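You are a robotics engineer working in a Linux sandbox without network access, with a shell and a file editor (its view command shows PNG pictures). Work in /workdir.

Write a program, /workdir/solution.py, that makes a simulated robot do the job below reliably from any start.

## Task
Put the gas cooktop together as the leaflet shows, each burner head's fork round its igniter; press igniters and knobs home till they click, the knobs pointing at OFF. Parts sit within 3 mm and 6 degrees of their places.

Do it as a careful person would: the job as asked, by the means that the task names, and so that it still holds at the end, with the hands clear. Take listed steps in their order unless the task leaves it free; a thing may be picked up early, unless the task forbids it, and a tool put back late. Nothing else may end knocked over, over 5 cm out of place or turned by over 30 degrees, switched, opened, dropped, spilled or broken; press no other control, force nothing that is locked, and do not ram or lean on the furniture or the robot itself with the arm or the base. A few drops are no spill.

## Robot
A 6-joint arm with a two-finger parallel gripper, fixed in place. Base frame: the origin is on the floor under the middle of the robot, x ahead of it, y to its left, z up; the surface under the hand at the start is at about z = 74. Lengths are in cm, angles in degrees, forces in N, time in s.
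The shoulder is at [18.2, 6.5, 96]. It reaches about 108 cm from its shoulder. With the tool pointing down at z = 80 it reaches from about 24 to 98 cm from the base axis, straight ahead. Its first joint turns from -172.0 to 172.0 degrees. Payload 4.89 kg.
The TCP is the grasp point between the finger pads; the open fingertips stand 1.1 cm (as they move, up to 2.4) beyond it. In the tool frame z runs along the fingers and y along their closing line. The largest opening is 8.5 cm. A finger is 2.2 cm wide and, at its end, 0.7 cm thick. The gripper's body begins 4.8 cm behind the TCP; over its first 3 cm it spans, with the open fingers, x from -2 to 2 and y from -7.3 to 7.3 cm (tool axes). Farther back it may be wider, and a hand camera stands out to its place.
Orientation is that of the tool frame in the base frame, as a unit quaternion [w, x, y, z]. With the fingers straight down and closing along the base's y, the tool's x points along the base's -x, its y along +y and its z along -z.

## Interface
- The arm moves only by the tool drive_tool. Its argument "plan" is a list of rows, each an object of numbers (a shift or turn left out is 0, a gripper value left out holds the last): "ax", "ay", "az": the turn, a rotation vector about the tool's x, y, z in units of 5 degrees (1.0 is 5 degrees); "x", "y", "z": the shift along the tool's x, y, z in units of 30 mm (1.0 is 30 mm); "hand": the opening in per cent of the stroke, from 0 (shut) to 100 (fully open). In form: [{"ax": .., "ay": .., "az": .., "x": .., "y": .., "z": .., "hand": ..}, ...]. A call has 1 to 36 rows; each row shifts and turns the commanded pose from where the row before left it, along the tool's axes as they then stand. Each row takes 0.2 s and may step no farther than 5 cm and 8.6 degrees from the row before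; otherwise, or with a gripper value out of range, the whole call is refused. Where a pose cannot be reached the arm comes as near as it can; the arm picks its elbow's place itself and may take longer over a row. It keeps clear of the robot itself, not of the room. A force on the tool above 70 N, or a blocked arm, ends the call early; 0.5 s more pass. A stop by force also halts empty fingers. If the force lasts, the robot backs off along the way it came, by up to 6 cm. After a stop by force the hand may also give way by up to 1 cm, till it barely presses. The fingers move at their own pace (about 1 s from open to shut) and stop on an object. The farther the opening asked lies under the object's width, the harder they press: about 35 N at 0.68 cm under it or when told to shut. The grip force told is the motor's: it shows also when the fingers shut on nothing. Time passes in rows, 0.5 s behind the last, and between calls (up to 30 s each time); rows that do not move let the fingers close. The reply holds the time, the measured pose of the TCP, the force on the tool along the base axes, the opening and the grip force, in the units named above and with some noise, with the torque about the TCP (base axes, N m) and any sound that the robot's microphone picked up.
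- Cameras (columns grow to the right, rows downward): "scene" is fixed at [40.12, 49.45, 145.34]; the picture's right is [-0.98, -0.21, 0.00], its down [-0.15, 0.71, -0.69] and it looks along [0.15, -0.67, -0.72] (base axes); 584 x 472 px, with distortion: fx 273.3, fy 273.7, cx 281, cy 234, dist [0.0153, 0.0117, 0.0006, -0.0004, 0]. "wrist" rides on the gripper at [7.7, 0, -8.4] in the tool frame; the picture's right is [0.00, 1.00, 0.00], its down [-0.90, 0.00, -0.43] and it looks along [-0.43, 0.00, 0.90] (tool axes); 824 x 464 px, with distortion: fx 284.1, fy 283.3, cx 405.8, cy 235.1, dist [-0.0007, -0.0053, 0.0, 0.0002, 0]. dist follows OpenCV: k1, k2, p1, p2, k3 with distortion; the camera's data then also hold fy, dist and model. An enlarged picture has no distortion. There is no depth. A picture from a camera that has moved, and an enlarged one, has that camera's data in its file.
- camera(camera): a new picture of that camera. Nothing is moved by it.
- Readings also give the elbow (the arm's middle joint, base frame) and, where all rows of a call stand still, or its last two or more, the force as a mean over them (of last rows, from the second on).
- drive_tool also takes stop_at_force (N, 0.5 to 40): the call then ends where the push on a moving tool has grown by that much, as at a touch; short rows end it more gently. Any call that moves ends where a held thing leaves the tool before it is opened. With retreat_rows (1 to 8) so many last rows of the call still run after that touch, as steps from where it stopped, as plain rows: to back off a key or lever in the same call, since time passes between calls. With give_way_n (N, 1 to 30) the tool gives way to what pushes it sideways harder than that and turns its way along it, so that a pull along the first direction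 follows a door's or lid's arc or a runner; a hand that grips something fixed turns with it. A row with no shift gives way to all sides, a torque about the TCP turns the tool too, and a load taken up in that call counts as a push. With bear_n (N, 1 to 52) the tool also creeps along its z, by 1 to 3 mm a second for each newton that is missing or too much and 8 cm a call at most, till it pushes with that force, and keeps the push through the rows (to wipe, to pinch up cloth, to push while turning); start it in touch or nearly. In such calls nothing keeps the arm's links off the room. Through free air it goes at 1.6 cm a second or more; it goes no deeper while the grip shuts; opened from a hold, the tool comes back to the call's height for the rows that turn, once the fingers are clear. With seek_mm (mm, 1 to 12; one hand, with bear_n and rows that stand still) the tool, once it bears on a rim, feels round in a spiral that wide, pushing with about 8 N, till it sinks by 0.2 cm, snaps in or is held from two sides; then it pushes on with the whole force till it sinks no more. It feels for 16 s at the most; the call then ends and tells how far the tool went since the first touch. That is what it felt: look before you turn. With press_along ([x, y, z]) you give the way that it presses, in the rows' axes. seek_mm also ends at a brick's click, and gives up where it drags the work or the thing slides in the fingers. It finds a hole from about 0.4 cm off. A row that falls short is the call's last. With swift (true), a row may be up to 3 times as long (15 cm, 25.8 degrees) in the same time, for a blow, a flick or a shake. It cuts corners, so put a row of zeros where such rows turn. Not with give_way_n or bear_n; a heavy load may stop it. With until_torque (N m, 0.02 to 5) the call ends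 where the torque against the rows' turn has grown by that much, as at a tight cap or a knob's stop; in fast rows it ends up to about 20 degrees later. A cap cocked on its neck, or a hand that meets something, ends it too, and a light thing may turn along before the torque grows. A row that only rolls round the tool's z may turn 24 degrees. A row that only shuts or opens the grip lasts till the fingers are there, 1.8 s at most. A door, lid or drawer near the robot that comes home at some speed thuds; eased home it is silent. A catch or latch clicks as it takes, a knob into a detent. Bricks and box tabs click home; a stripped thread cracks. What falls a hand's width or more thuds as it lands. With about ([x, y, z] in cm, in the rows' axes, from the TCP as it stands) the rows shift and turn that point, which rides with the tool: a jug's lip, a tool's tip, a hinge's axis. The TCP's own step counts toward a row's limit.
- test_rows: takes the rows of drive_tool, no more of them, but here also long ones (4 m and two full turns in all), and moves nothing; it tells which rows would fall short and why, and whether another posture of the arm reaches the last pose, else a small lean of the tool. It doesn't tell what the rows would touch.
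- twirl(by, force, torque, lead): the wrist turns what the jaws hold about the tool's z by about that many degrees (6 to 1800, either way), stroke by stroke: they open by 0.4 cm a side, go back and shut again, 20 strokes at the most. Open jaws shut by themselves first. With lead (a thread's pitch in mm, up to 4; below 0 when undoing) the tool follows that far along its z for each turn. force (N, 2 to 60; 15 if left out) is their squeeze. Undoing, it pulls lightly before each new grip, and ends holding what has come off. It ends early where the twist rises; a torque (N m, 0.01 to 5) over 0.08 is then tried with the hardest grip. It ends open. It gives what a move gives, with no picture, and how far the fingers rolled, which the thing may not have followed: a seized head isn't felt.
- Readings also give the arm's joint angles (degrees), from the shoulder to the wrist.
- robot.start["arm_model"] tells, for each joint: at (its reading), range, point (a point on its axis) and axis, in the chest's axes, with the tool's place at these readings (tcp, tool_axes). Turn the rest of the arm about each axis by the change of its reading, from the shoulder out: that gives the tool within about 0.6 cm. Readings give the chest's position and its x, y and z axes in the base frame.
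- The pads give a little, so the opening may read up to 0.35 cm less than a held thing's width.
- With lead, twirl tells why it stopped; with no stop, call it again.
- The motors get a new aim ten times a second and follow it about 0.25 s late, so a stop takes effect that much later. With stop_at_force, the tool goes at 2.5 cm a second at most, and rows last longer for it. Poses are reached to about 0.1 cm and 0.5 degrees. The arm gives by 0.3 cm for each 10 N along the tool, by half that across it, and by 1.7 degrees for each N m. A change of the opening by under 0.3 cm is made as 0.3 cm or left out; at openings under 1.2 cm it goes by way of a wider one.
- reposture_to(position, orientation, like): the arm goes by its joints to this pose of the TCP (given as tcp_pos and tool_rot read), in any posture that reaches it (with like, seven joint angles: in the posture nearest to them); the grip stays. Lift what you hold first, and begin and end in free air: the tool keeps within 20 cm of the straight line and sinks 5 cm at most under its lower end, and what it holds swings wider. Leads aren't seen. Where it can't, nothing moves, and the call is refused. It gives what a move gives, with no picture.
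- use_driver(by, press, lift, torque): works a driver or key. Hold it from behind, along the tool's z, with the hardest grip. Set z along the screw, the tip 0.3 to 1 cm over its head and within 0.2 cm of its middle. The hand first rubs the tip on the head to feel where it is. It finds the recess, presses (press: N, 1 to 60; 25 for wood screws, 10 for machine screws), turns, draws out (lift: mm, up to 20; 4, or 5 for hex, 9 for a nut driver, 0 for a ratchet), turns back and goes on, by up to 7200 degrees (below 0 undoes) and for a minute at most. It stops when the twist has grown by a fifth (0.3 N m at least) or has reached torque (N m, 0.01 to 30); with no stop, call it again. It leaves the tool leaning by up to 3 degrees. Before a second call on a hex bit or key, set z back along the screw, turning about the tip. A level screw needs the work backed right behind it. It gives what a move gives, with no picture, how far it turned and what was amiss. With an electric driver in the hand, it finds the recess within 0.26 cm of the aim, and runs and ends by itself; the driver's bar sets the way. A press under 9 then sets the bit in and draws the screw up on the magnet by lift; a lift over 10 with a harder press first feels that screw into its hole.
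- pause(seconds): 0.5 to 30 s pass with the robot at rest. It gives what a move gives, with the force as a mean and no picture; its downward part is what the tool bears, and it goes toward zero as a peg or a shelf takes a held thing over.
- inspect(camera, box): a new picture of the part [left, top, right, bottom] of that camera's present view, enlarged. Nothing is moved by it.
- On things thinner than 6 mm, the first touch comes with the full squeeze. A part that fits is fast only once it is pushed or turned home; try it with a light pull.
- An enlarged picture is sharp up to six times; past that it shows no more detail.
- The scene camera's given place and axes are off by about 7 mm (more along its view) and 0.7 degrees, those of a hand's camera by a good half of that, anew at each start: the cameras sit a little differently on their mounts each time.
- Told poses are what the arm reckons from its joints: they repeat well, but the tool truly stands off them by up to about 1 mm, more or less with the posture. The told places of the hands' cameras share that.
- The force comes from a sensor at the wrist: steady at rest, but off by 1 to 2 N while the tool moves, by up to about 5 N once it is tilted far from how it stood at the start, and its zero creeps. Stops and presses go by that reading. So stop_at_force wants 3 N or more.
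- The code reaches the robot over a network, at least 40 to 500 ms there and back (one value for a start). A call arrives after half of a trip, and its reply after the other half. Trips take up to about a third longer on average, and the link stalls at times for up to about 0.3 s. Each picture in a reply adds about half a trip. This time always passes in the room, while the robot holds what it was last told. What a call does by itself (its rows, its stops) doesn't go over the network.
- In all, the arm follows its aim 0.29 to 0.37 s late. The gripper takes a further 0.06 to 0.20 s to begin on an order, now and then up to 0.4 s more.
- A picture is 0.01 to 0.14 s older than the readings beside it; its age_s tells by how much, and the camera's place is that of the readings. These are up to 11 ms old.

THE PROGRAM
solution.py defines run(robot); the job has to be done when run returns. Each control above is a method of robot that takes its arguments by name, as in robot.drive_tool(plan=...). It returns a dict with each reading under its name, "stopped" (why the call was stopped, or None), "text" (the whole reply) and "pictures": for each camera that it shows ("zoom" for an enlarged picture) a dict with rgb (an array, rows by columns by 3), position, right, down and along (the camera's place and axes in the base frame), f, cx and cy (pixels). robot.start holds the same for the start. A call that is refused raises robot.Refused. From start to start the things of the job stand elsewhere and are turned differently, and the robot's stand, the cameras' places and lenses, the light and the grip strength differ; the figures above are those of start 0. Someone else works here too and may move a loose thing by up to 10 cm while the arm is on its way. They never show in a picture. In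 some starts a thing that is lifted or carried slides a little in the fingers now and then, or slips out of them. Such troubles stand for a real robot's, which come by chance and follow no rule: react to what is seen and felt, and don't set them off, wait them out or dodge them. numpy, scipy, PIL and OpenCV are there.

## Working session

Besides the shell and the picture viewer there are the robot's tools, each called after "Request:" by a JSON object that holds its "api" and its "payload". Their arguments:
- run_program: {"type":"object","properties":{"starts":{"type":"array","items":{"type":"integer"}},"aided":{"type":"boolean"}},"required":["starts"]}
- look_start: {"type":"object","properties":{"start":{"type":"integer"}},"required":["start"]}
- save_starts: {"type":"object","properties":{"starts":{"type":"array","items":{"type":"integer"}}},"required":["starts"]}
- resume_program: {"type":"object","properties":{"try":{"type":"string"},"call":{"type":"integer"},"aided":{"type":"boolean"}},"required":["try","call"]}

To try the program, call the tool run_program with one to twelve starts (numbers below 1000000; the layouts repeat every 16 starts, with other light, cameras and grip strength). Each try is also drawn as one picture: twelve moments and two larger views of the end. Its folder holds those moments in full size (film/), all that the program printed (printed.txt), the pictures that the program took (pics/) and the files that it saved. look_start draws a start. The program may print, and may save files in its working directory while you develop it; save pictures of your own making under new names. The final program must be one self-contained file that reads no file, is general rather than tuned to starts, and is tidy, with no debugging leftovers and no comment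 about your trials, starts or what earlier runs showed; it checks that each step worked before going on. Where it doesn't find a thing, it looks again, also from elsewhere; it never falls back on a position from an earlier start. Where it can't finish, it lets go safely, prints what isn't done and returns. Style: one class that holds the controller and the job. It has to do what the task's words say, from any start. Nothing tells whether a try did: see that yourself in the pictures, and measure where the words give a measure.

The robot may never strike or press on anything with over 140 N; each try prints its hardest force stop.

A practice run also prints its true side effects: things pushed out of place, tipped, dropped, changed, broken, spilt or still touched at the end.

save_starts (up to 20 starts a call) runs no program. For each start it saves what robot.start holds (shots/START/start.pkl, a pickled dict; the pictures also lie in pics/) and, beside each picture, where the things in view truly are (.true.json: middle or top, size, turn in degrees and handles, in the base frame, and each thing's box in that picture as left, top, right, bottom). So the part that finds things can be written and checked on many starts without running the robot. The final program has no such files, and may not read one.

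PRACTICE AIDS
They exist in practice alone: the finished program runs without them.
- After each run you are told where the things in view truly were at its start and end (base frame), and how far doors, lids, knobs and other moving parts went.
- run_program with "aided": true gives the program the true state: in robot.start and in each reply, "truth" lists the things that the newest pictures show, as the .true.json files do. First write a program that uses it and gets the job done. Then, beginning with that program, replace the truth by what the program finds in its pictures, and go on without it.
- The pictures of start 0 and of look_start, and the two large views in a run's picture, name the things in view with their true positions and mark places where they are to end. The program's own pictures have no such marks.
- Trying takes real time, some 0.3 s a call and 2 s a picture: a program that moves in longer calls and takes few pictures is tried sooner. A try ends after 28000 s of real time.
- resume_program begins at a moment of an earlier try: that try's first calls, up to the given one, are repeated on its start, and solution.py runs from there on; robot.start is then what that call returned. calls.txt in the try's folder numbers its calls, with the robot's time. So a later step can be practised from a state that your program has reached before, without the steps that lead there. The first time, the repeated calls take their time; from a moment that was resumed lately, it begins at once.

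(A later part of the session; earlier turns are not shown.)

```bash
            pixels, directions = edge_pixels(picture)
            rays = [to_rays(picture, p) @ self.eye(picture)[:3, :3].T for p in (pixels, pixels + directions)]
            hand = self.screens(picture)[:1]
            keep = (rays[0][:, 2] < -0.2) & ~self.hidden(picture, self.eye(picture)[:3, 3] + 25 * rays[0], hand)
            picture.edges, picture.layers = [ray[keep] for ray in rays], {}
        pad, span = int(23 / cell), int(2 * radius / cell)
        corner = np.asarray(centre[:2]) - radius - pad * cell

        def layer(height):
            key = (round((level + height) / 0.3), cell, tuple(corner))
            if key not in picture.layers:
                eye = self.eye(picture)[:3, 3]
                a, b = (eye[:2] + ray[:, :2] / ray[:, 2:] * (key[0] * 0.3 - eye[2]) for ray in picture.edges)
                cells = np.round((a - corner) / cell).astype(int)
                on = ((cells >= 0) & (cells < span + 2 * pad)).all(1)
                maps = np.zeros((BINS, span + 2 * pad, span + 2 * pad), np.float32)
                for lean in (-0.25, 0.25):
                    bins = np.round(heading((b - a).T) / 180 * BINS + lean).astype(int) % BINS
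                    maps[bins[on], cells[on, 0], cells[on, 1]] = 1
                maps = np.array([np.maximum(m, 0.7 * cv2.dilate(m, np.ones((3, 3)))) for m in maps])
                picture.layers[key] = (100 * (maps - 0.7 * maps.mean(0))).astype(np.int8)
            return picture.layers[key]

        best, best_turn = np.full((span, span), -1.0), np.zeros((span, span))
        for turn in np.arange(0, max(period, 1), step):
            cells = np.round(stencil[:, :2] @ spin(turn)[:2, :2].T / cell).astype(int) + pad
            bins = np.round((stencil[:, 2] + turn) / 180 * BINS).astype(int) % BINS
            total = np.zeros((span, span), np.int16)
            for (i, j), k, (low, high) in zip(cells, bins, stencil[:, 3:]):
                window = (k, slice(i, i + span), slice(j, j + span))
                total += np.maximum(layer(low)[window], layer(high)[window])
            score = total / (100 * len(stencil))
            best_turn[score > best] = turn
            best = np.maximum(best, score)
        peaks = np.argwhere((best == cv2.dilate(best, np.ones((9, 9)))) & (best > 0.22))
        peaks = sorted(peaks, key=lambda p: -best[tuple(p)])[:count]
        return [pose((*(corner + (p + pad) * cell), level), (0, 0, best_turn[tuple(p)])) for p in peaks]

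    def colour_fits(self, picture, name, place):
        """Whether the thing, taken to lie there, shows its kind's colour."""
        model, eye = KINDS[name], self.eye(picture)
        seen = inv(eye) @ place
        outline = to_pixels(picture, carry(seen, edges_of(model.shape, inv(seen)[:3, 3], 0.3)[0]))
        middle, half = (outline.max(0) + outline.min(0)) / 2, np.ptp(outline, axis=0) * 0.6
        pixels = middle + half * np.mgrid[-1:1:60j, -1:1:60j].reshape(2, -1).T
        pixels = pixels[inside(picture, pixels)]
        rays = to_rays(picture, pixels) @ seen[:3, :3]
        distance = cast(model.shape, inv(seen)[:3, 3], rays)
        points = inv(seen)[:3, 3] + rays * np.minimum(distance, 50)[:, None]
        clear = ~self.hidden(picture, carry(place, points), self.screens(picture)[:1])
        on, off = np.isfinite(distance) & clear, np.isinf(distance) & clear
        if on.sum() < 30 or off.sum() < 30:
            return False
        red, green, blue = sample(picture, pixels[None])[0].T
        light, yellow, greenish = (red + green + blue) / 3, red - blue, green - (red + blue) / 2
        dark = np.percentile(light[on], 30) - np.percentile(light[off], 70)
        if model.colour == "white":
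            pin, body = on & (points[:, 2] < -0.05), on & (points[:, 2] > 0.05)
            return pin.any() and body.any() and np.median(yellow[pin]) > np.median(yellow[body]) + 0.25
        if model.colour == "brass":
            return np.median(yellow[on]) > 0.6
        if model.colour == "wood":
            return dark > -0.4 and np.median(yellow[on]) > 0.1
        plain = np.median(yellow[on]) < 0.5 and abs(np.median(greenish[on])) < 0.15
        return plain and (model.colour == "chrome" or dark < -0.4)

    def fit_resting(self, picture, name, guess, reach, thing=None, turns=(0,)):
        """Fits a thing that rests on a level top; returns its pose and a score, 0 if not there."""
        model, screens = KINDS[name], self.screens(picture, thing)
        turning = model.period > 0 or model.rest[2, 2] < 0.5
        spread = (reach / 2, reach / 2, 0.04, 0, 0, min(8, 25 * reach / model.radius) * turning)
        frame = pose((guess @ inv(model.rest))[:3, 3])
        best = guess, 0.0
        for turn in turns:
            start = frame @ spin(turn) @ inv(frame) @ guess
            place, quality = self.fit(picture, model.shape, start, spread, reach, screens, frame,
                                      gap=0.04 * model.radius + 0.03)
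            score = quality.outline + 0.5 * quality.inner
            if (quality.outline > 0.62 and quality.shown > 0.45 and score > best[1]
                    and self.colour_fits(picture, name, place)):
                best = place, score
        return best

    def scan(self, picture, centre, radius, names=tuple(KINDS), level=None):
        """The things that the picture shows lying about, as (score, name, pose)."""
        level = self.hob[2, 3] - DECK if level is None else level
        found = []
        for name in names:
            model = KINDS[name]
            period = 360 if model.rest[2, 2] < 0.5 else model.period
            step = 3 if name in ("pan support", "holder") else 12
            for guess in self.proposals(picture, stencil_of(model.shape, model.rest), period, step,
                                        centre, radius, level, 0.2, model.count + 3):
                x, y, z = carry(inv(self.hob), guess[:3, 3])
                if z < -1 and abs(x) < 17 and abs(y) < 12:
                    continue
                turns = (0, 180) if name in ("knob", "igniter") else (0,)
                place, score = self.fit_resting(picture, name, guess @ model.rest, 0.5, turns=turns)
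                if score:
                    found.append((score, name, place))
        return found

    # ------------------------------------------------------------ the cooktop and the leaflet

    def spot_hob(self, picture, centre, radius):
        stencil, hand = stencil_of(HOB, np.eye(4)), self.screens(picture)[:1]
        for guess in self.proposals(picture, stencil[::2], 360, 2.5, centre, radius, TABLE + DECK, 0.4, 3):
            place, quality = self.fit(picture, HOB, guess, (0.4, 0.4, 0.5, 0, 0, 1.2), 1.0, hand, gap=0.4)
            if quality.inner > 0.55 and quality.shown > 0.3:
                return place
        return None

    def find_hob(self):
        """Looks round from above the table until the cooktop shows."""
        for azimuth, distance in product((0, -40, 40, -80, 80), (75,)):
            point = carry(spin(azimuth), (distance, 0, TABLE))
            if self.travel(self.viewpoint(point, 50, azimuth, 30, above=12)):
                self.hob = self.spot_hob(self.snap(), point, 55)
                if self.hob is not None:
                    return True
        return False

    def calibrate(self):
        """Fits the cooktop's pose and the camera's true seat on the hand to several views."""
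        middle, corners = self.hob[:3, 3], carry(self.hob, list(product((-18, 18), (-13, 13), (0,))))
        ahead, pictures = heading(middle - self.arm.base), []
        for turn, tilt in ((0, 42), (-65, 12), (0, 5), (70, 35), (125, 12)):
            target = self.viewpoint(middle, 33, ahead + turn, tilt, above=10)
            if self.posture(target).fits and self.travel(target):
                pictures.append(self.snap(corners))
        if len(pictures) < 3:
            return False
        for reach in (1.0, 0.2):
            hob = self.hob

            def seen_by(picture):
                eye = self.eye(picture)
                return lambda v: (eye @ inv(eye @ pose(v[4:7], v[7:])) @ hob @ pose(v[:3], (0, 0, v[3])))

            scenes = [(p, HOB, seen_by(p), self.screens(p)[:1]) for p in pictures]
            spread = np.array([0.3, 0.3, 0.3, 0.5, 0.25, 0.25, 0.25, 0.4, 0.4, 0.4])
            values, quality = self.align(scenes, spread, reach, 0.35)
            self.hob = hob @ pose(values[:3], (0, 0, values[3]))
            self.mount_error = self.mount_error @ pose(values[4:7], values[7:])
        return quality.inner > 0.55

    def find_fingers(self):
        """Measures where the open fingers truly stand in the tool's frame."""
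        shape = hand_shape(self.width)
        picture = self.snap(carry(self.tool, list(product((-1.2, 1.2), (-5.3, 5.3), (-3, 1.4)))))
        place, quality = self.fit(picture, shape, picture.tool, (0.1, 0.1, 0.1, 0, 0, 0), 0.3, [],
                                  picture.tool, gap=0.1)
        shift = inv(picture.tool) @ place
        if quality.outline > 0.5 and norm(shift[:3, 3]) < 0.35:
            self.fingers = shift

    def find_leaflet(self):
        """The leaflet stands behind the cooktop, and the hand has to keep off it."""
        point = carry(self.hob, (0, 24, 3))
        for turn in (0, 25, -25):
            if not self.travel(self.viewpoint(point, 55, heading(self.hob[:3, 1]) + turn, 45, above=14)):
                continue
            picture = self.snap()
            rims = [carry(LEAFLET_LEAN, line(np.array([-22, 0, z]), np.array([22, 0, z]), 1.5)[0])
                    for z in (0, 30)]
            stencil = np.array([(x, y, 0, z, z) for x, y, z in np.vstack(rims)])
            fits = [self.fit(picture, LEAFLET, guess @ LEAFLET_LEAN, (2, 0.6, 0, 0, 0, 1.5), 3.5,
                             self.screens(picture), guess, gap=0.6)
                    for guess in self.proposals(picture, stencil, 360, 1.5, point, 24,
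                                                self.hob[2, 3] - DECK, 0.4, 8)]
            fits = [(quality.outline, place) for place, quality in fits if quality.shown > 0.4]
            score, place = max(fits, key=lambda entry: entry[0], default=(0, None))
            if score > 0.6:
                self.leaflet = place
                return True
        return False
E
cat > dev/hook_survey.py <<'E'


import pickle
class Dev(Assembler):
    n=0
    def snap(self,points=None):
        p=super().snap(points); self.n+=1
        q=Record(**vars(p)); q.tone=np.round(np.exp(p.tone)-25).clip(0,255).astype(np.uint8)
        return p
def run(robot):
    import time
    a=Dev(robot); pics=[]
    orig=a.picture
    def keep(data):
        p=orig(data); pics.append(dict(data=dict(data),width=a.width)); return p
    a.picture=keep
    t=time.process_time()
    a.set_fingers(8.5)
    print('hob',a.find_hob(),a.hob is not None and (np.round(a.hob[:3,3],2),round(heading(a.hob[:3,0]),1)),round(time.process_time()-t,1))
    print('leaflet',a.find_leaflet(),a.leaflet is not None and (np.round(carry(inv(a.hob),a.leaflet[:3,3]),1),round(heading((inv(a.hob)@a.leaflet)[:3,0]),1)),round(time.process_time()-t,1))
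    print('cal',a.calibrate(),np.round(a.hob[:3,3],2),round(heading(a.hob[:3,0]),2),np.round(a.mount_error[:3,3],2),np.round(turn_of(a.mount_error),2),round(time.process_time()-t,1))
    a.find_fingers(); print('fingers',np.round(a.fingers[:3,3],3))
    n0=len(pics); cs=[]
    for x,y in((-38,-10),(-38,14),(0,-19),(0,18),(38,14),(38,-10)):
        P=carry(a.hob,(x,y,-DECK))
        if a.view(P,42): a.snap(a.around(P,17)); cs.append(P)
        else: print('no view',x,y)
    pickle.dump(dict(start={k:v for k,v in robot.start.items()},pics=pics,n0=n0,cs=cs,hob=a.hob,leaflet=a.leaflet,me=a.mount_error,fingers=a.fingers),open('survey.pkl','wb'))
E
cat > dev/build.sh <<'E'
#!/bin/bash
cd /workdir; cat src/*.py > dev/sol.py; cat dev/sol.py ${1:+dev/$1.py} > solution.py; python3 -m py_compile solution.py
E
chmod +x dev/build.sh; dev/build.sh hook_survey
```

```text
(no output)
```

Request:
{"api": "run_program", "payload": {"starts": [0]}}

```text
start 0: the program crashed; ended at 8 s after 5 calls; force stops 0; side effects: none; picture: runs/010_start0/film.png
truly, at the start (base frame, cm): two-burner cooktop body middle [65.8, -28.5, 77.6], turned -135.0 degrees; large drip ring middle [82.5, 16.3, 74.6], turned -15.0 degrees; large burner head middle [83.6, -6.7, 75.0], turned 146.0 degrees; large flame cap middle [68.0, 9.8, 74.7], turned -135.0 degrees; pan support middle [96.0, -0.4, 76.7], turned 44.0 degrees; chrome bezel middle [71.9, 0.1, 74.4], turned 148.0 degrees; small drip ring middle [21.6, -38.8, 74.6], turned 72.0 degrees; small burner head middle [58.1, -52.7, 75.0], turned 33.0 degrees; small flame cap middle [52.2, -47.5, 74.7], turned -17.0 degrees; pan support middle [36.6, -54.1, 76.7], turned 87.0 degrees; chrome bezel middle [39.4,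 -34.5, 74.4], turned 5.0 degrees; gas knob middle [65.6, -3.8, 75.5], turned 21.0 degrees; white igniter middle [56.9, -13.1, 74.6], turned -63.0 degrees; gas knob middle [46.9, -22.9, 75.5], turned -40.0 degrees; white igniter middle [53.7, -15.2, 74.6], turned 155.0 degrees; igniter holder middle [50.7, -9.5, 74.8], turned -135.0 degrees
truly, at the end (base frame, cm): two-burner cooktop body middle [65.8, -28.5, 77.6], turned -135.0 degrees; large drip ring middle [82.5, 16.3, 74.6], turned -15.0 degrees; large burner head middle [83.6, -6.7, 75.0], turned 146.0 degrees; large flame cap middle [68.0, 9.8, 74.7], turned -135.0 degrees; pan support middle [96.0, -0.4, 76.7], turned 44.0 degrees; chrome bezel middle [71.9, 0.1, 74.4], turned 148.0 degrees; small drip ring middle [21.6, -38.8, 74.6], turned 72.0 degrees; small burner head middle [58.1, -52.7, 75.0], turned 33.0 degrees; small flame cap middle [52.2, -47.5, 74.7], turned -17.0 degrees; pan support middle [36.6, -54.1, 76.7], turned 87.0 degrees; chrome bezel middle [39.4, -34.5, 74.4], turned 5.0 degrees; gas knob middle [65.6, -3.8, 75.5], turned 21.0 degrees; gas knob middle [46.9, -22.9, 75.5], turned -40.0 degrees; white igniter middle [53.7, -15.2, 74.6], turned 155.0 degrees
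hob True (array([ 65.58, -28.56,  79.12]), np.float64(-134.9)) 1.1
Traceback (most recent call last):
  File "solution.py", line 923, in run
    print('leaflet',a.find_leaflet(),a.leaflet is not None and (np.round(carry(inv(a.hob),a.leaflet[:3,3]),1),round(heading((inv(a.hob)@a.leaflet)[:3,0]),1)),round(time.process_time()-t,1))
                    ~~~~~~~~~~~~~~^^
  File "solution.py", line 896, in find_leaflet
    for guess in self.proposals(picture, stencil, 360, 1.5, point, 24,
                 ~~~~~~~~~~~~~~^^^^^^^^^^^^^^^^^^^^^^^^^^^^^^^^^^^^^^^
  File "solution.py", line 758, in proposals
    total += np.maximum(layer(low)[window], layer(high)[window])
ValueError: operands could not be broadcast together with shapes (120,120) (0,120) (120,120)
```

```bash
cd /workdir; ls -la . src dev; cat dev/build.sh
```

```text
.:
total 96
drwxr-xr-x 10 agent agent  4096 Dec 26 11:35 .
drwxr-xr-x 22 root  root   4096 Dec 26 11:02 ..
drwxr-xr-x  2 agent agent  4096 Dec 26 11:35 __pycache__
drwxr-xr-x  2 agent agent  4096 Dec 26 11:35 dev
drwxr-xr-x  2 agent agent  4096 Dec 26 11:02 pics
drwxr-xr-x 11 agent agent  4096 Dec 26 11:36 runs
drwxr-xr-x 18 agent agent  4096 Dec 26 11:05 shots
-rw-r--r--  1 agent agent 46974 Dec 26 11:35 solution.py
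drwxr-xr-x  2 agent agent  4096 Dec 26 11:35 src
drwxr-xr-x  3 agent agent  4096 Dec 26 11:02 start0
-rw-r--r--  1 agent agent  1518 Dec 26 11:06 t_over.py
drwxr-xr-x  2 agent agent  4096 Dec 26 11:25 v

dev:
total 120
drwxr-xr-x  2 agent agent  4096 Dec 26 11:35 .
drwxr-xr-x 10 agent agent  4096 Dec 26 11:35 ..
-rw-r--r--  1 agent agent  3597 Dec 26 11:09 base.py
-rwxr-xr-x  1 agent agent   132 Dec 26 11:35 build.sh
-rw-r--r--  1 agent agent  1292 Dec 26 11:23 d1.py
-rw-r--r--  1 agent agent  1340 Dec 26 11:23 d2.py
-rw-r--r--  1 agent agent  3751 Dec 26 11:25 d3.py
-rw-r--r--  1 agent agent   874 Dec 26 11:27 d4.py
-rw-r--r--  1 agent agent  1935 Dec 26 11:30 d5.py
-rw-r--r--  1 agent agent  3187 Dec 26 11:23 dims.py
-rw-r--r--  1 agent agent   571 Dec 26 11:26 e1.py
-rw-r--r--  1 agent agent  4896 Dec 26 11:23 eng.py
-rw-r--r--  1 agent agent  1204 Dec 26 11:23 hob0.pkl
-rw-r--r--  1 agent agent  3182 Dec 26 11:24 hob1.pkl
-rw-r--r--  1 agent agent  1454 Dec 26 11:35 hook_survey.py
-rw-r--r--  1 agent agent  1014 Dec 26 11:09 mont.py
-rw-r--r--  1 agent agent 45520 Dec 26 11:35 sol.py
-rw-r--r--  1 agent agent  1029 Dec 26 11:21 tri.py

src:
total 56
drwxr-xr-x  2 agent agent  4096 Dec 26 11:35 .
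drwxr-xr-x 10 agent agent  4096 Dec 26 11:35 ..
-rw-r--r--  1 agent agent 15984 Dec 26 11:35 a_geom.py
-rw-r--r--  1 agent agent 10274 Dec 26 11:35 b_arm.py
-rw-r--r--  1 agent agent 19262 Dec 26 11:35 c_see.py
#!/bin/bash
cd /workdir; cat src/*.py > dev/sol.py; cat dev/sol.py ${1:+dev/$1.py} > solution.py; python3 -m py_compile solution.py
```

```bash
cd /workdir; cat src/a_geom.py
```

```text
"""Puts the two-burner gas cooktop together in the order of its leaflet.

Lengths are in cm and angles in degrees; poses are 4 x 4 matrices. Everything is
found by fitting the edges of solid models to pictures of the hand camera.
"""
from itertools import product
from types import SimpleNamespace as Record

import cv2
import numpy as np
from numpy.linalg import inv, norm
from scipy.spatial.transform import Rotation

# ---------------------------------------------------------------- poses

UP = np.array([0.0, 0.0, 1.0])


def pose(xyz=(0, 0, 0), turn=(0, 0, 0)):
    matrix = np.eye(4)
    matrix[:3, :3] = cv2.Rodrigues(np.radians(np.array(turn, float)))[0]
    matrix[:3, 3] = xyz
    return matrix


def spin(angle):
    return pose(turn=(0, 0, angle))


def pitch(angle):
    return pose(turn=(0, angle, 0))


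def raised(matrix, height):
    return pose((0, 0, height)) @ matrix


def carry(matrix, points):
    return np.asarray(points, float) @ matrix[:3, :3].T + matrix[:3, 3]


def unit(vectors):
    return vectors / np.maximum(norm(vectors, axis=-1, keepdims=True), 1e-12)


def heading(vector):
    return np.degrees(np.arctan2(vector[1], vector[0]))


def between(a, b):
    return np.degrees(np.arccos(np.clip(unit(a) @ unit(b), -1, 1)))


def turn_of(matrix):
    return Rotation.from_matrix(matrix[:3, :3]).as_rotvec(degrees=True)


def facing(azimuth, tilt=0.0):
    """Fingers down, the camera looking towards azimuth, the fingertips swung that way by tilt."""
    return spin(azimuth) @ pitch(180 - tilt)


# ---------------------------------------------------------------- solid models
# A shape is a list of solids. A "lathe" is a profile of (radius, height) turned about an upright
# axis, a "block" is a box, a "mass" is a box without sharp edges and a "mark" a painted patch.


def lathe(profile, at=(0, 0)):
    return "lathe", np.array([*at, 0.0]), np.array(profile, float)


def box(a, b, sort="block"):
    return sort, np.minimum(a, b).astype(float), np.maximum(a, b).astype(float)


def tube(bore, radius, low, high, bevel_in, bevel_out, at=(0, 0)):
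    return lathe([(radius, low), (radius, high - bevel_out), (radius - bevel_out, high),
                  (bore + bevel_in, high), (bore, high - bevel_in), (bore, low)], at)


def peg(radius, low, high, bevel, at=(0, 0)):
    return lathe([(radius, low), (radius, high - bevel), (radius - bevel, high), (0, high)], at)


def ring_shape(r):
    return [lathe([(r, 0), (r, 1.16), (r - 0.2, 1.16), (r - 0.48, 0.41), (r - 1.42, 0.41),
                   (r - 1.61, 0.84), (r - 1.81, 0.84), (r - 1.81, 0)])]


def head_shape(r):
    crown = lathe([(0, 0), (1.85, 0), (1.85, 0.85), (r, 0.85), (r, 2.02), (r - 0.04, 2.06),
                   (r - 0.5, 2.06), (r - 0.6, 1.96), (r - 0.6, 1.47), (0, 1.47)])
    return [crown] + [box((r - 0.3, s * 0.73, 0.92), (r + 1.4, s * 1.03, 1.35)) for s in (-1, 1)]


def cap_shape(r):
    return [lathe([(0, 0), (r - 0.7, 0), (r - 0.7, 0.55), (r, 0.55), (r, 1.12), (r - 0.08, 1.23),
                   (0, 1.4)])]


def support_shape():
    bars = [((-6.75, 6.75, 1.6), (7.45, 7.45, 2.42)), ((-0.33, 6.75, 2.42), (0.33, 7.45, 4.33)),
            ((-0.33, 2.2, 4.33), (0.33, 7.46, 5.32))]
    shape = []
    for quarter in map(spin, (0, 90, 180, 270)):
        shape += [box(*carry(quarter, corners)) for corners in bars]
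        shape.append(lathe([(0, 0), (0.37, 0), (0.445, 0.08), (0.445, 1.6)],
                           carry(quarter, (7.1, 7.1, 0))[:2]))
    return shape


def hob_shape():
    shape = [box((-16.98, -12.42, -0.08), (16.98, 12.06, 0)),
             box((-16.9, -12.35, -DECK), (16.9, 12.0, -0.1), "mass")]
    for burner in BURNERS:
        shape += [tube(0.55, 0.89, 0, 0.44, 0.08, 0.02, burner.centre + corner)
                  for corner in product((-7.1, 7.1), repeat=2)]
        shape += [peg(burner.disc, 0, 0.8, 0.15, burner.centre),
                  tube(1.97, 2.39, 0.8, 1.79, 0.09, 0.04, burner.centre),
                  peg(0.295, 0.8, 1.08, 0.09, burner.centre),
                  tube(0.345, 0.595, 0.8, 1.78, 0.055, 0.01, burner.socket),
                  peg(1.195, 0, 0.845, 0.09, burner.valve),
                  peg(0.295, 0.845, 2.245, 0.095, burner.valve)]
    return shape


def reach_of(width):
    """How far the fingertips stand beyond the TCP at this opening."""
    return np.sqrt(5.749 ** 2 - (width / 2 - 0.565) ** 2) - 3.3


def hand_shape(width):
    """The fingers as the hand camera sees them, in the tool frame."""
    y, tip = width / 2, reach_of(width)
    shape = [box((-2, -7, -10), (2, 7, -6.3), "mass")]
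    for s in (-1, 1):
        shape += [box((-1.1, s * y, tip - 3.75), (1.1, s * (y + 0.69), tip)),
                  box((-0.8, s * (y + 0.7), tip - 3.8), (0.8, s * (y + 1.6), tip), "mass"),
                  box((-1.6, s * (y + 0.1), -7), (1.6, s * (y + 3.4), tip - 3.85), "mass"),
                  box((-1.9, s * y, -7), (1.9, s * 7.3, tip - 6), "mass")]
    return shape


def hand_points(width, tip):
    """Points on the skin of the fingertips, and on the rest of the hand, in the tool frame."""
    y = width / 2
    section = [(0, 0), (0.35, 0), (0.7, 0), (1.0, 0.3), (1.2, 0.6), (1.3, 1.1), (1.35, 1.6),
               (1.4, 2.2), (1.45, 2.8), (1.5, 3.4)]
    section += [(out, back) for out in (0, 0.7) for back in np.arange(0.4, 3.8, 0.4)]
    tips = [(x * (1.0 if out <= 0.7 else 0.7), s * (y + out), tip - back)
            for x in np.linspace(-1.1, 1.1, 7) for s in (-1, 1) for out, back in section]
    link = [(y + out, tip - 3.9) for out in (0.3, 1.0, 1.8, 2.5)]
    link += list(np.linspace((y + 3.1, tip - 4.6), (6.2 + y / 4, -6.3), 5))
    link += [(out, -6) for out in (0, 1.5, 3)] + [(6.8, -8.5)]
    rest = [(x, s * out, z) for x in (-1.8, -0.6, 0.6, 1.8) for s in (-1, 1) for out, z in link]
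    rest += [(4 * np.cos(a), 4 * np.sin(a), z) for a in np.arange(12) * np.pi / 6
             for z in (-10.3, -13, -16, -20)]
    rest += list(product((-5.6, -3), (-2.5, 0, 2.5), (-8.3, -10.3, -12.4)))
    rest += list(product((6.5, 8.3, 10.1), (-2.5, 0, 2.5), (-8.3, -10, -11.8)))
    return np.array(tips), np.array(rest, float)


# ---------------------------------------------------------------- the kit
# The cooktop's frame lies on its steel deck: x to the right, y away from the knobs.

TABLE = 74.0
DECK = 5.0
BURNERS = [Record(size=size, centre=np.array([x, 3.55]), disc=disc, crown=crown,
                  socket=np.array([x, 3.55]) + (crown + 0.85) / np.sqrt(2),
                  valve=np.array([x, -8.45]))
           for size, x, disc, crown in (("large", -8.2, 4.6, 2.9), ("small", 8.2, 4.1, 2.4))]
HOB = hob_shape()
LEAFLET = [box((-21, 0, 0), (21, 0.2, 30))]
LEAFLET_LEAN = pose(turn=(-28, 0, 0))


def kind(shape, colour, radius, height, period, count=1, rest=np.eye(4)):
    """period: the turn after which it looks the same (0: any); rest: how it lies on a flat top."""
    return Record(shape=shape, colour=colour, radius=radius, height=height, period=period,
                  count=count, rest=rest)


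KINDS = {
    "large drip ring": kind(ring_shape(6.5), "black", 6.5, 1.16, 0),
    "small drip ring": kind(ring_shape(6.0), "black", 6.0, 1.16, 0),
    "large burner head": kind(head_shape(2.89), "brass", 2.9, 2.06, 360),
    "small burner head": kind(head_shape(2.39), "brass", 2.4, 2.06, 360),
    "large flame cap": kind(cap_shape(2.89), "black", 2.9, 1.4, 0),
    "small flame cap": kind(cap_shape(2.39), "black", 2.4, 1.4, 0),
    "igniter": kind([lathe([(0, -0.9), (0.2, -0.9), (0.295, -0.8), (0.295, 0), (0.595, 0),
                            (0.595, 1.46), (0.445, 1.61), (0.075, 1.61), (0.075, 2.0), (0, 2.0)])],
                    "white", 1.0, 2.0, 0, 2, pose((0.8, 0, 0.6), (0, -90, 0))),
    "pan support": kind(support_shape(), "black", 7.5, 5.32, 90, 2),
    "bezel": kind([tube(1.27, 2.5, 0, 0.76, 0.135, 0.065)], "chrome", 2.5, 0.76, 0, 2),
    "knob": kind([peg(1.89, 0, 1.68, 0.1), box((-0.58, -1.79, 1.68), (0.58, 1.79, 2.98)),
                  box((-0.155, 0.3, 2.985), (0.155, 1.7, 2.985), "mark")],
                 "black", 1.9, 2.98, 360, 2),
    "holder": kind([box((-5.5, -1.8, 0), (5.5, 1.8, 1.55))]
                   + [lathe([(0.385, 1.555), (0, 1.555)], (x, 0)) for x in (-3, 3)],
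                   "wood", 1.8, 1.55, 180),
}

# ---------------------------------------------------------------- rays and edges


def cast(shape, eye, rays):
    """The distance along each ray from the eye to the shape (infinite for a miss)."""
    nearest = np.full(len(rays), np.inf)
    with np.errstate(all="ignore"):
        for sort, a, b in shape:
            if sort == "lathe":
                o = eye - a
                dd, od, oo = (rays[:, :2] ** 2).sum(1), rays[:, :2] @ o[:2], o[:2] @ o[:2]
                near = np.flatnonzero(oo - od ** 2 / dd <= b[:, 0].max() ** 2)
                dd, od, dz, hit = dd[near], od[near], rays[near, 2], nearest[near]
                for (r0, z0), (r1, z1) in zip(b[:-1], b[1:]):
                    if z0 == z1:
                        t = (z0 - o[2]) / dz
                        rr = oo + 2 * t * od + t * t * dd
                        on = (t > 0) & ((rr - r0 * r0) * (rr - r1 * r1) <= 0)
                        hit = np.where(on, np.minimum(hit, t), hit)
                        continue
                    slope = (r1 - r0) / (z1 - z0)
                    r = r0 + slope * (o[2] - z0)
                    qa, qb = dd - (slope * dz) ** 2, od - r * slope * dz
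                    root = np.sqrt(qb * qb - qa * (oo - r * r))
                    for t in ((-qb - root) / qa, (-qb + root) / qa):
                        z = o[2] + t * dz
                        hit = np.where((t > 0) & ((z - z0) * (z - z1) <= 0), np.minimum(hit, t), hit)
                nearest[near] = hit
            elif sort != "mark":
                t0, t1 = (a - eye) / rays, (b - eye) / rays
                enter, leave = np.minimum(t0, t1).max(1), np.maximum(t0, t1).min(1)
                nearest = np.where((enter <= leave) & (enter > 0), np.minimum(nearest, enter), nearest)
    return nearest


def circle(centre, radius, gap):
    angles = np.linspace(0, 2 * np.pi, max(12, int(2 * np.pi * radius / gap)), endpoint=False) + 0.1
    out = np.column_stack([np.cos(angles), np.sin(angles), 0 * angles])
    return centre + radius * out, np.cross(UP, out)


def line(a, b, gap):
    count = max(2, int(norm(b - a) / gap))
    shares = 0.06 + 0.88 * (np.arange(count) + 0.5) / count
    return a + shares[:, None] * (b - a), np.tile(unit(b - a), (count, 1))


def edges_of(shape, eye, gap):
    """Points on the edges that show from the eye, their tangents, and which are on the outline."""
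    pieces = []
    for sort, a, b in shape:
        if sort == "lathe":
            pieces += [circle(a + z * UP, r, gap) for r, z in b if r > 0]
            o = eye - a
            for (r0, z0), (r1, z1) in zip(b[:-1], b[1:]):
                if r0 == r1 and z1 > z0 + 0.15:
                    spread = np.degrees(np.arccos(min(1, r0 / norm(o[:2]))))
                    for side in (-spread, spread):
                        foot = a + r0 * spin(heading(o) + side)[:3, 0]
                        pieces.append(line(foot + z0 * UP, foot + z1 * UP, gap))
        elif sort != "mass":
            for corner, axis in product(set(product(*zip(a, b))), range(3)):
                if corner[axis] == a[axis] and b[axis] > a[axis] + 0.25:
                    pieces.append(line(np.array(corner), np.where(np.arange(3) == axis, b, corner), gap))
    points, tangents = map(np.vstack, zip(*pieces))
    rays = points - eye
    distance, across = norm(rays, axis=1), np.cross(unit(rays), tangents)
    left, right = (cast(shape, eye, unit(rays + s * unit(across))) for s in (-0.012, 0.012))
    shows = ((np.maximum(left, right) > distance - 0.06) & (np.minimum(left, right) < distance + 0.6)
             & (norm(across, axis=1) > 0.25))
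    return points[shows], tangents[shows], (np.isinf(left) | np.isinf(right))[shows]


def stencil_of(shape, rest):
    """Level edges of a resting shape for the coarse search: point, tangent, low and high end."""
    pieces = []
    for sort, a, b in shape:
        if sort == "lathe" and rest[2, 2] < 0.5:
            for (r0, z0), (r1, z1) in zip(b[:-1], b[1:]):
                ends = [((0, s * r0, z0), (0, s * r1, z1)) for s in (-1, 1)]
                if np.hypot(r1 - r0, z1 - z0) > 0.28 and max(r0, r1) > 0.1:
                    pieces += [(*line(*carry(rest, end), 0.25), rest[2, 3], rest[2, 3]) for end in ends]
        elif sort == "lathe":
            walls = [(r0, min(z0, z1), max(z0, z1)) for (r0, z0), (r1, z1) in zip(b[:-1], b[1:])
                     if r0 == r1 and (r0 == b[:, 0].max() or z1 < z0) and r0 > 0.5]
            pieces += [(*circle(a, r, max(0.45, r / 5)), low, high) for r, low, high in walls]
        elif sort == "block" and (b - a)[:2].max() > 1:
            corners = np.array([a, (b[0], a[1], 0), b, (a[0], b[1], 0)]) * (1, 1, 0)
            pieces += [(*line(p, q, max(0.5, norm(q - p) / 9)), a[2], b[2])
                       for p, q in zip(corners, np.roll(corners, 1, 0)) if norm(q - p) > 1]
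    return np.array([(*p[:2], heading(t), low, high) for points, tangents, low, high in pieces
                     for p, t in zip(points, tangents)])


# ---------------------------------------------------------------- pictures

BINS = 8


def to_pixels(picture, points):
    """Projects points that are given in the camera's frame."""
    depth = np.maximum(points[..., 2], 0.1)
    x, y = points[..., 0] / depth, points[..., 1] / depth
    k1, k2, p1, p2, k3 = picture.dist
    rr = np.minimum(x * x + y * y, 4)
    gain = 1 + rr * (k1 + rr * (k2 + rr * k3))
    bent = (x * gain + 2 * p1 * x * y + p2 * (rr + 2 * x * x),
            y * gain + 2 * p2 * x * y + p1 * (rr + 2 * y * y))
    return np.stack(bent, -1) * picture.focal + picture.centre


def to_rays(picture, pixels):
    (fx, fy), (cx, cy) = picture.focal, picture.centre
    lens = np.array([[fx, 0, cx], [0, fy, cy], [0, 0, 1]])
    flat = cv2.undistortPoints(np.array(pixels, float).reshape(-1, 1, 2), lens, picture.dist)[:, 0]
    return unit(np.column_stack([flat, np.ones(len(flat))]))


def inside(picture, pixels):
    return ((pixels > 3) & (pixels < picture.size - 4)).all(-1)


def sample(picture, pixels):
    return cv2.remap(picture.tone, pixels.astype(np.float32), None, cv2.INTER_LINEAR,
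                     borderMode=cv2.BORDER_REPLICATE)


def contrast(steps):
    """Brightness and colour steps as one edge strength."""
    grey = steps.mean(-1)
    return np.sqrt(grey ** 2 + 2 * ((steps - grey[..., None]) ** 2).sum(-1))


def edges_across(picture, pixels, normals, reach):
    """The offsets and weights of the picture's edges along each normal."""
    steps = np.arange(-reach - 2, reach + 3)
    grid = pixels[:, None] + steps[None, :, None] * normals[:, None]
    along = normals[:, None, ::-1] * (1, -1)
    tones = sum(sample(picture, grid + s * along) for s in (-1.5, 0, 1.5)) / 3
    strength = contrast((tones[:, 2:] - tones[:, :-2]) / 2)
    left, middle, right = strength[:, :-2], strength[:, 1:-1], strength[:, 2:]
    peak = (middle >= left) & (middle > right)
    shift = 0.5 * (left - right) / np.minimum(left - 2 * middle + right, -1e-9)
    return (steps[2:-2] + np.where(peak, shift, 0),
            np.where(peak, middle ** 2 / (middle ** 2 + 0.025 ** 2), 0))


def edge_pixels(picture):
    """The picture's edge pixels and their directions."""
    dx, dy = (cv2.Sobel(picture.tone, cv2.CV_32F, *order, scale=1 / 8) for order in ((1, 0), (0, 1)))
    channel = (dx * dx + dy * dy).argmax(2)[..., None]
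    dx, dy = (np.take_along_axis(d, channel, 2)[..., 0] for d in (dx, dy))
    found = cv2.Canny((dx * 2000).astype(np.int16), (dy * 2000).astype(np.int16), 36, 70,
                      L2gradient=True)
    v, u = np.nonzero(found)
    return np.column_stack([u, v]).astype(float), unit(np.column_stack([-dy[v, u], dx[v, u]]))
```

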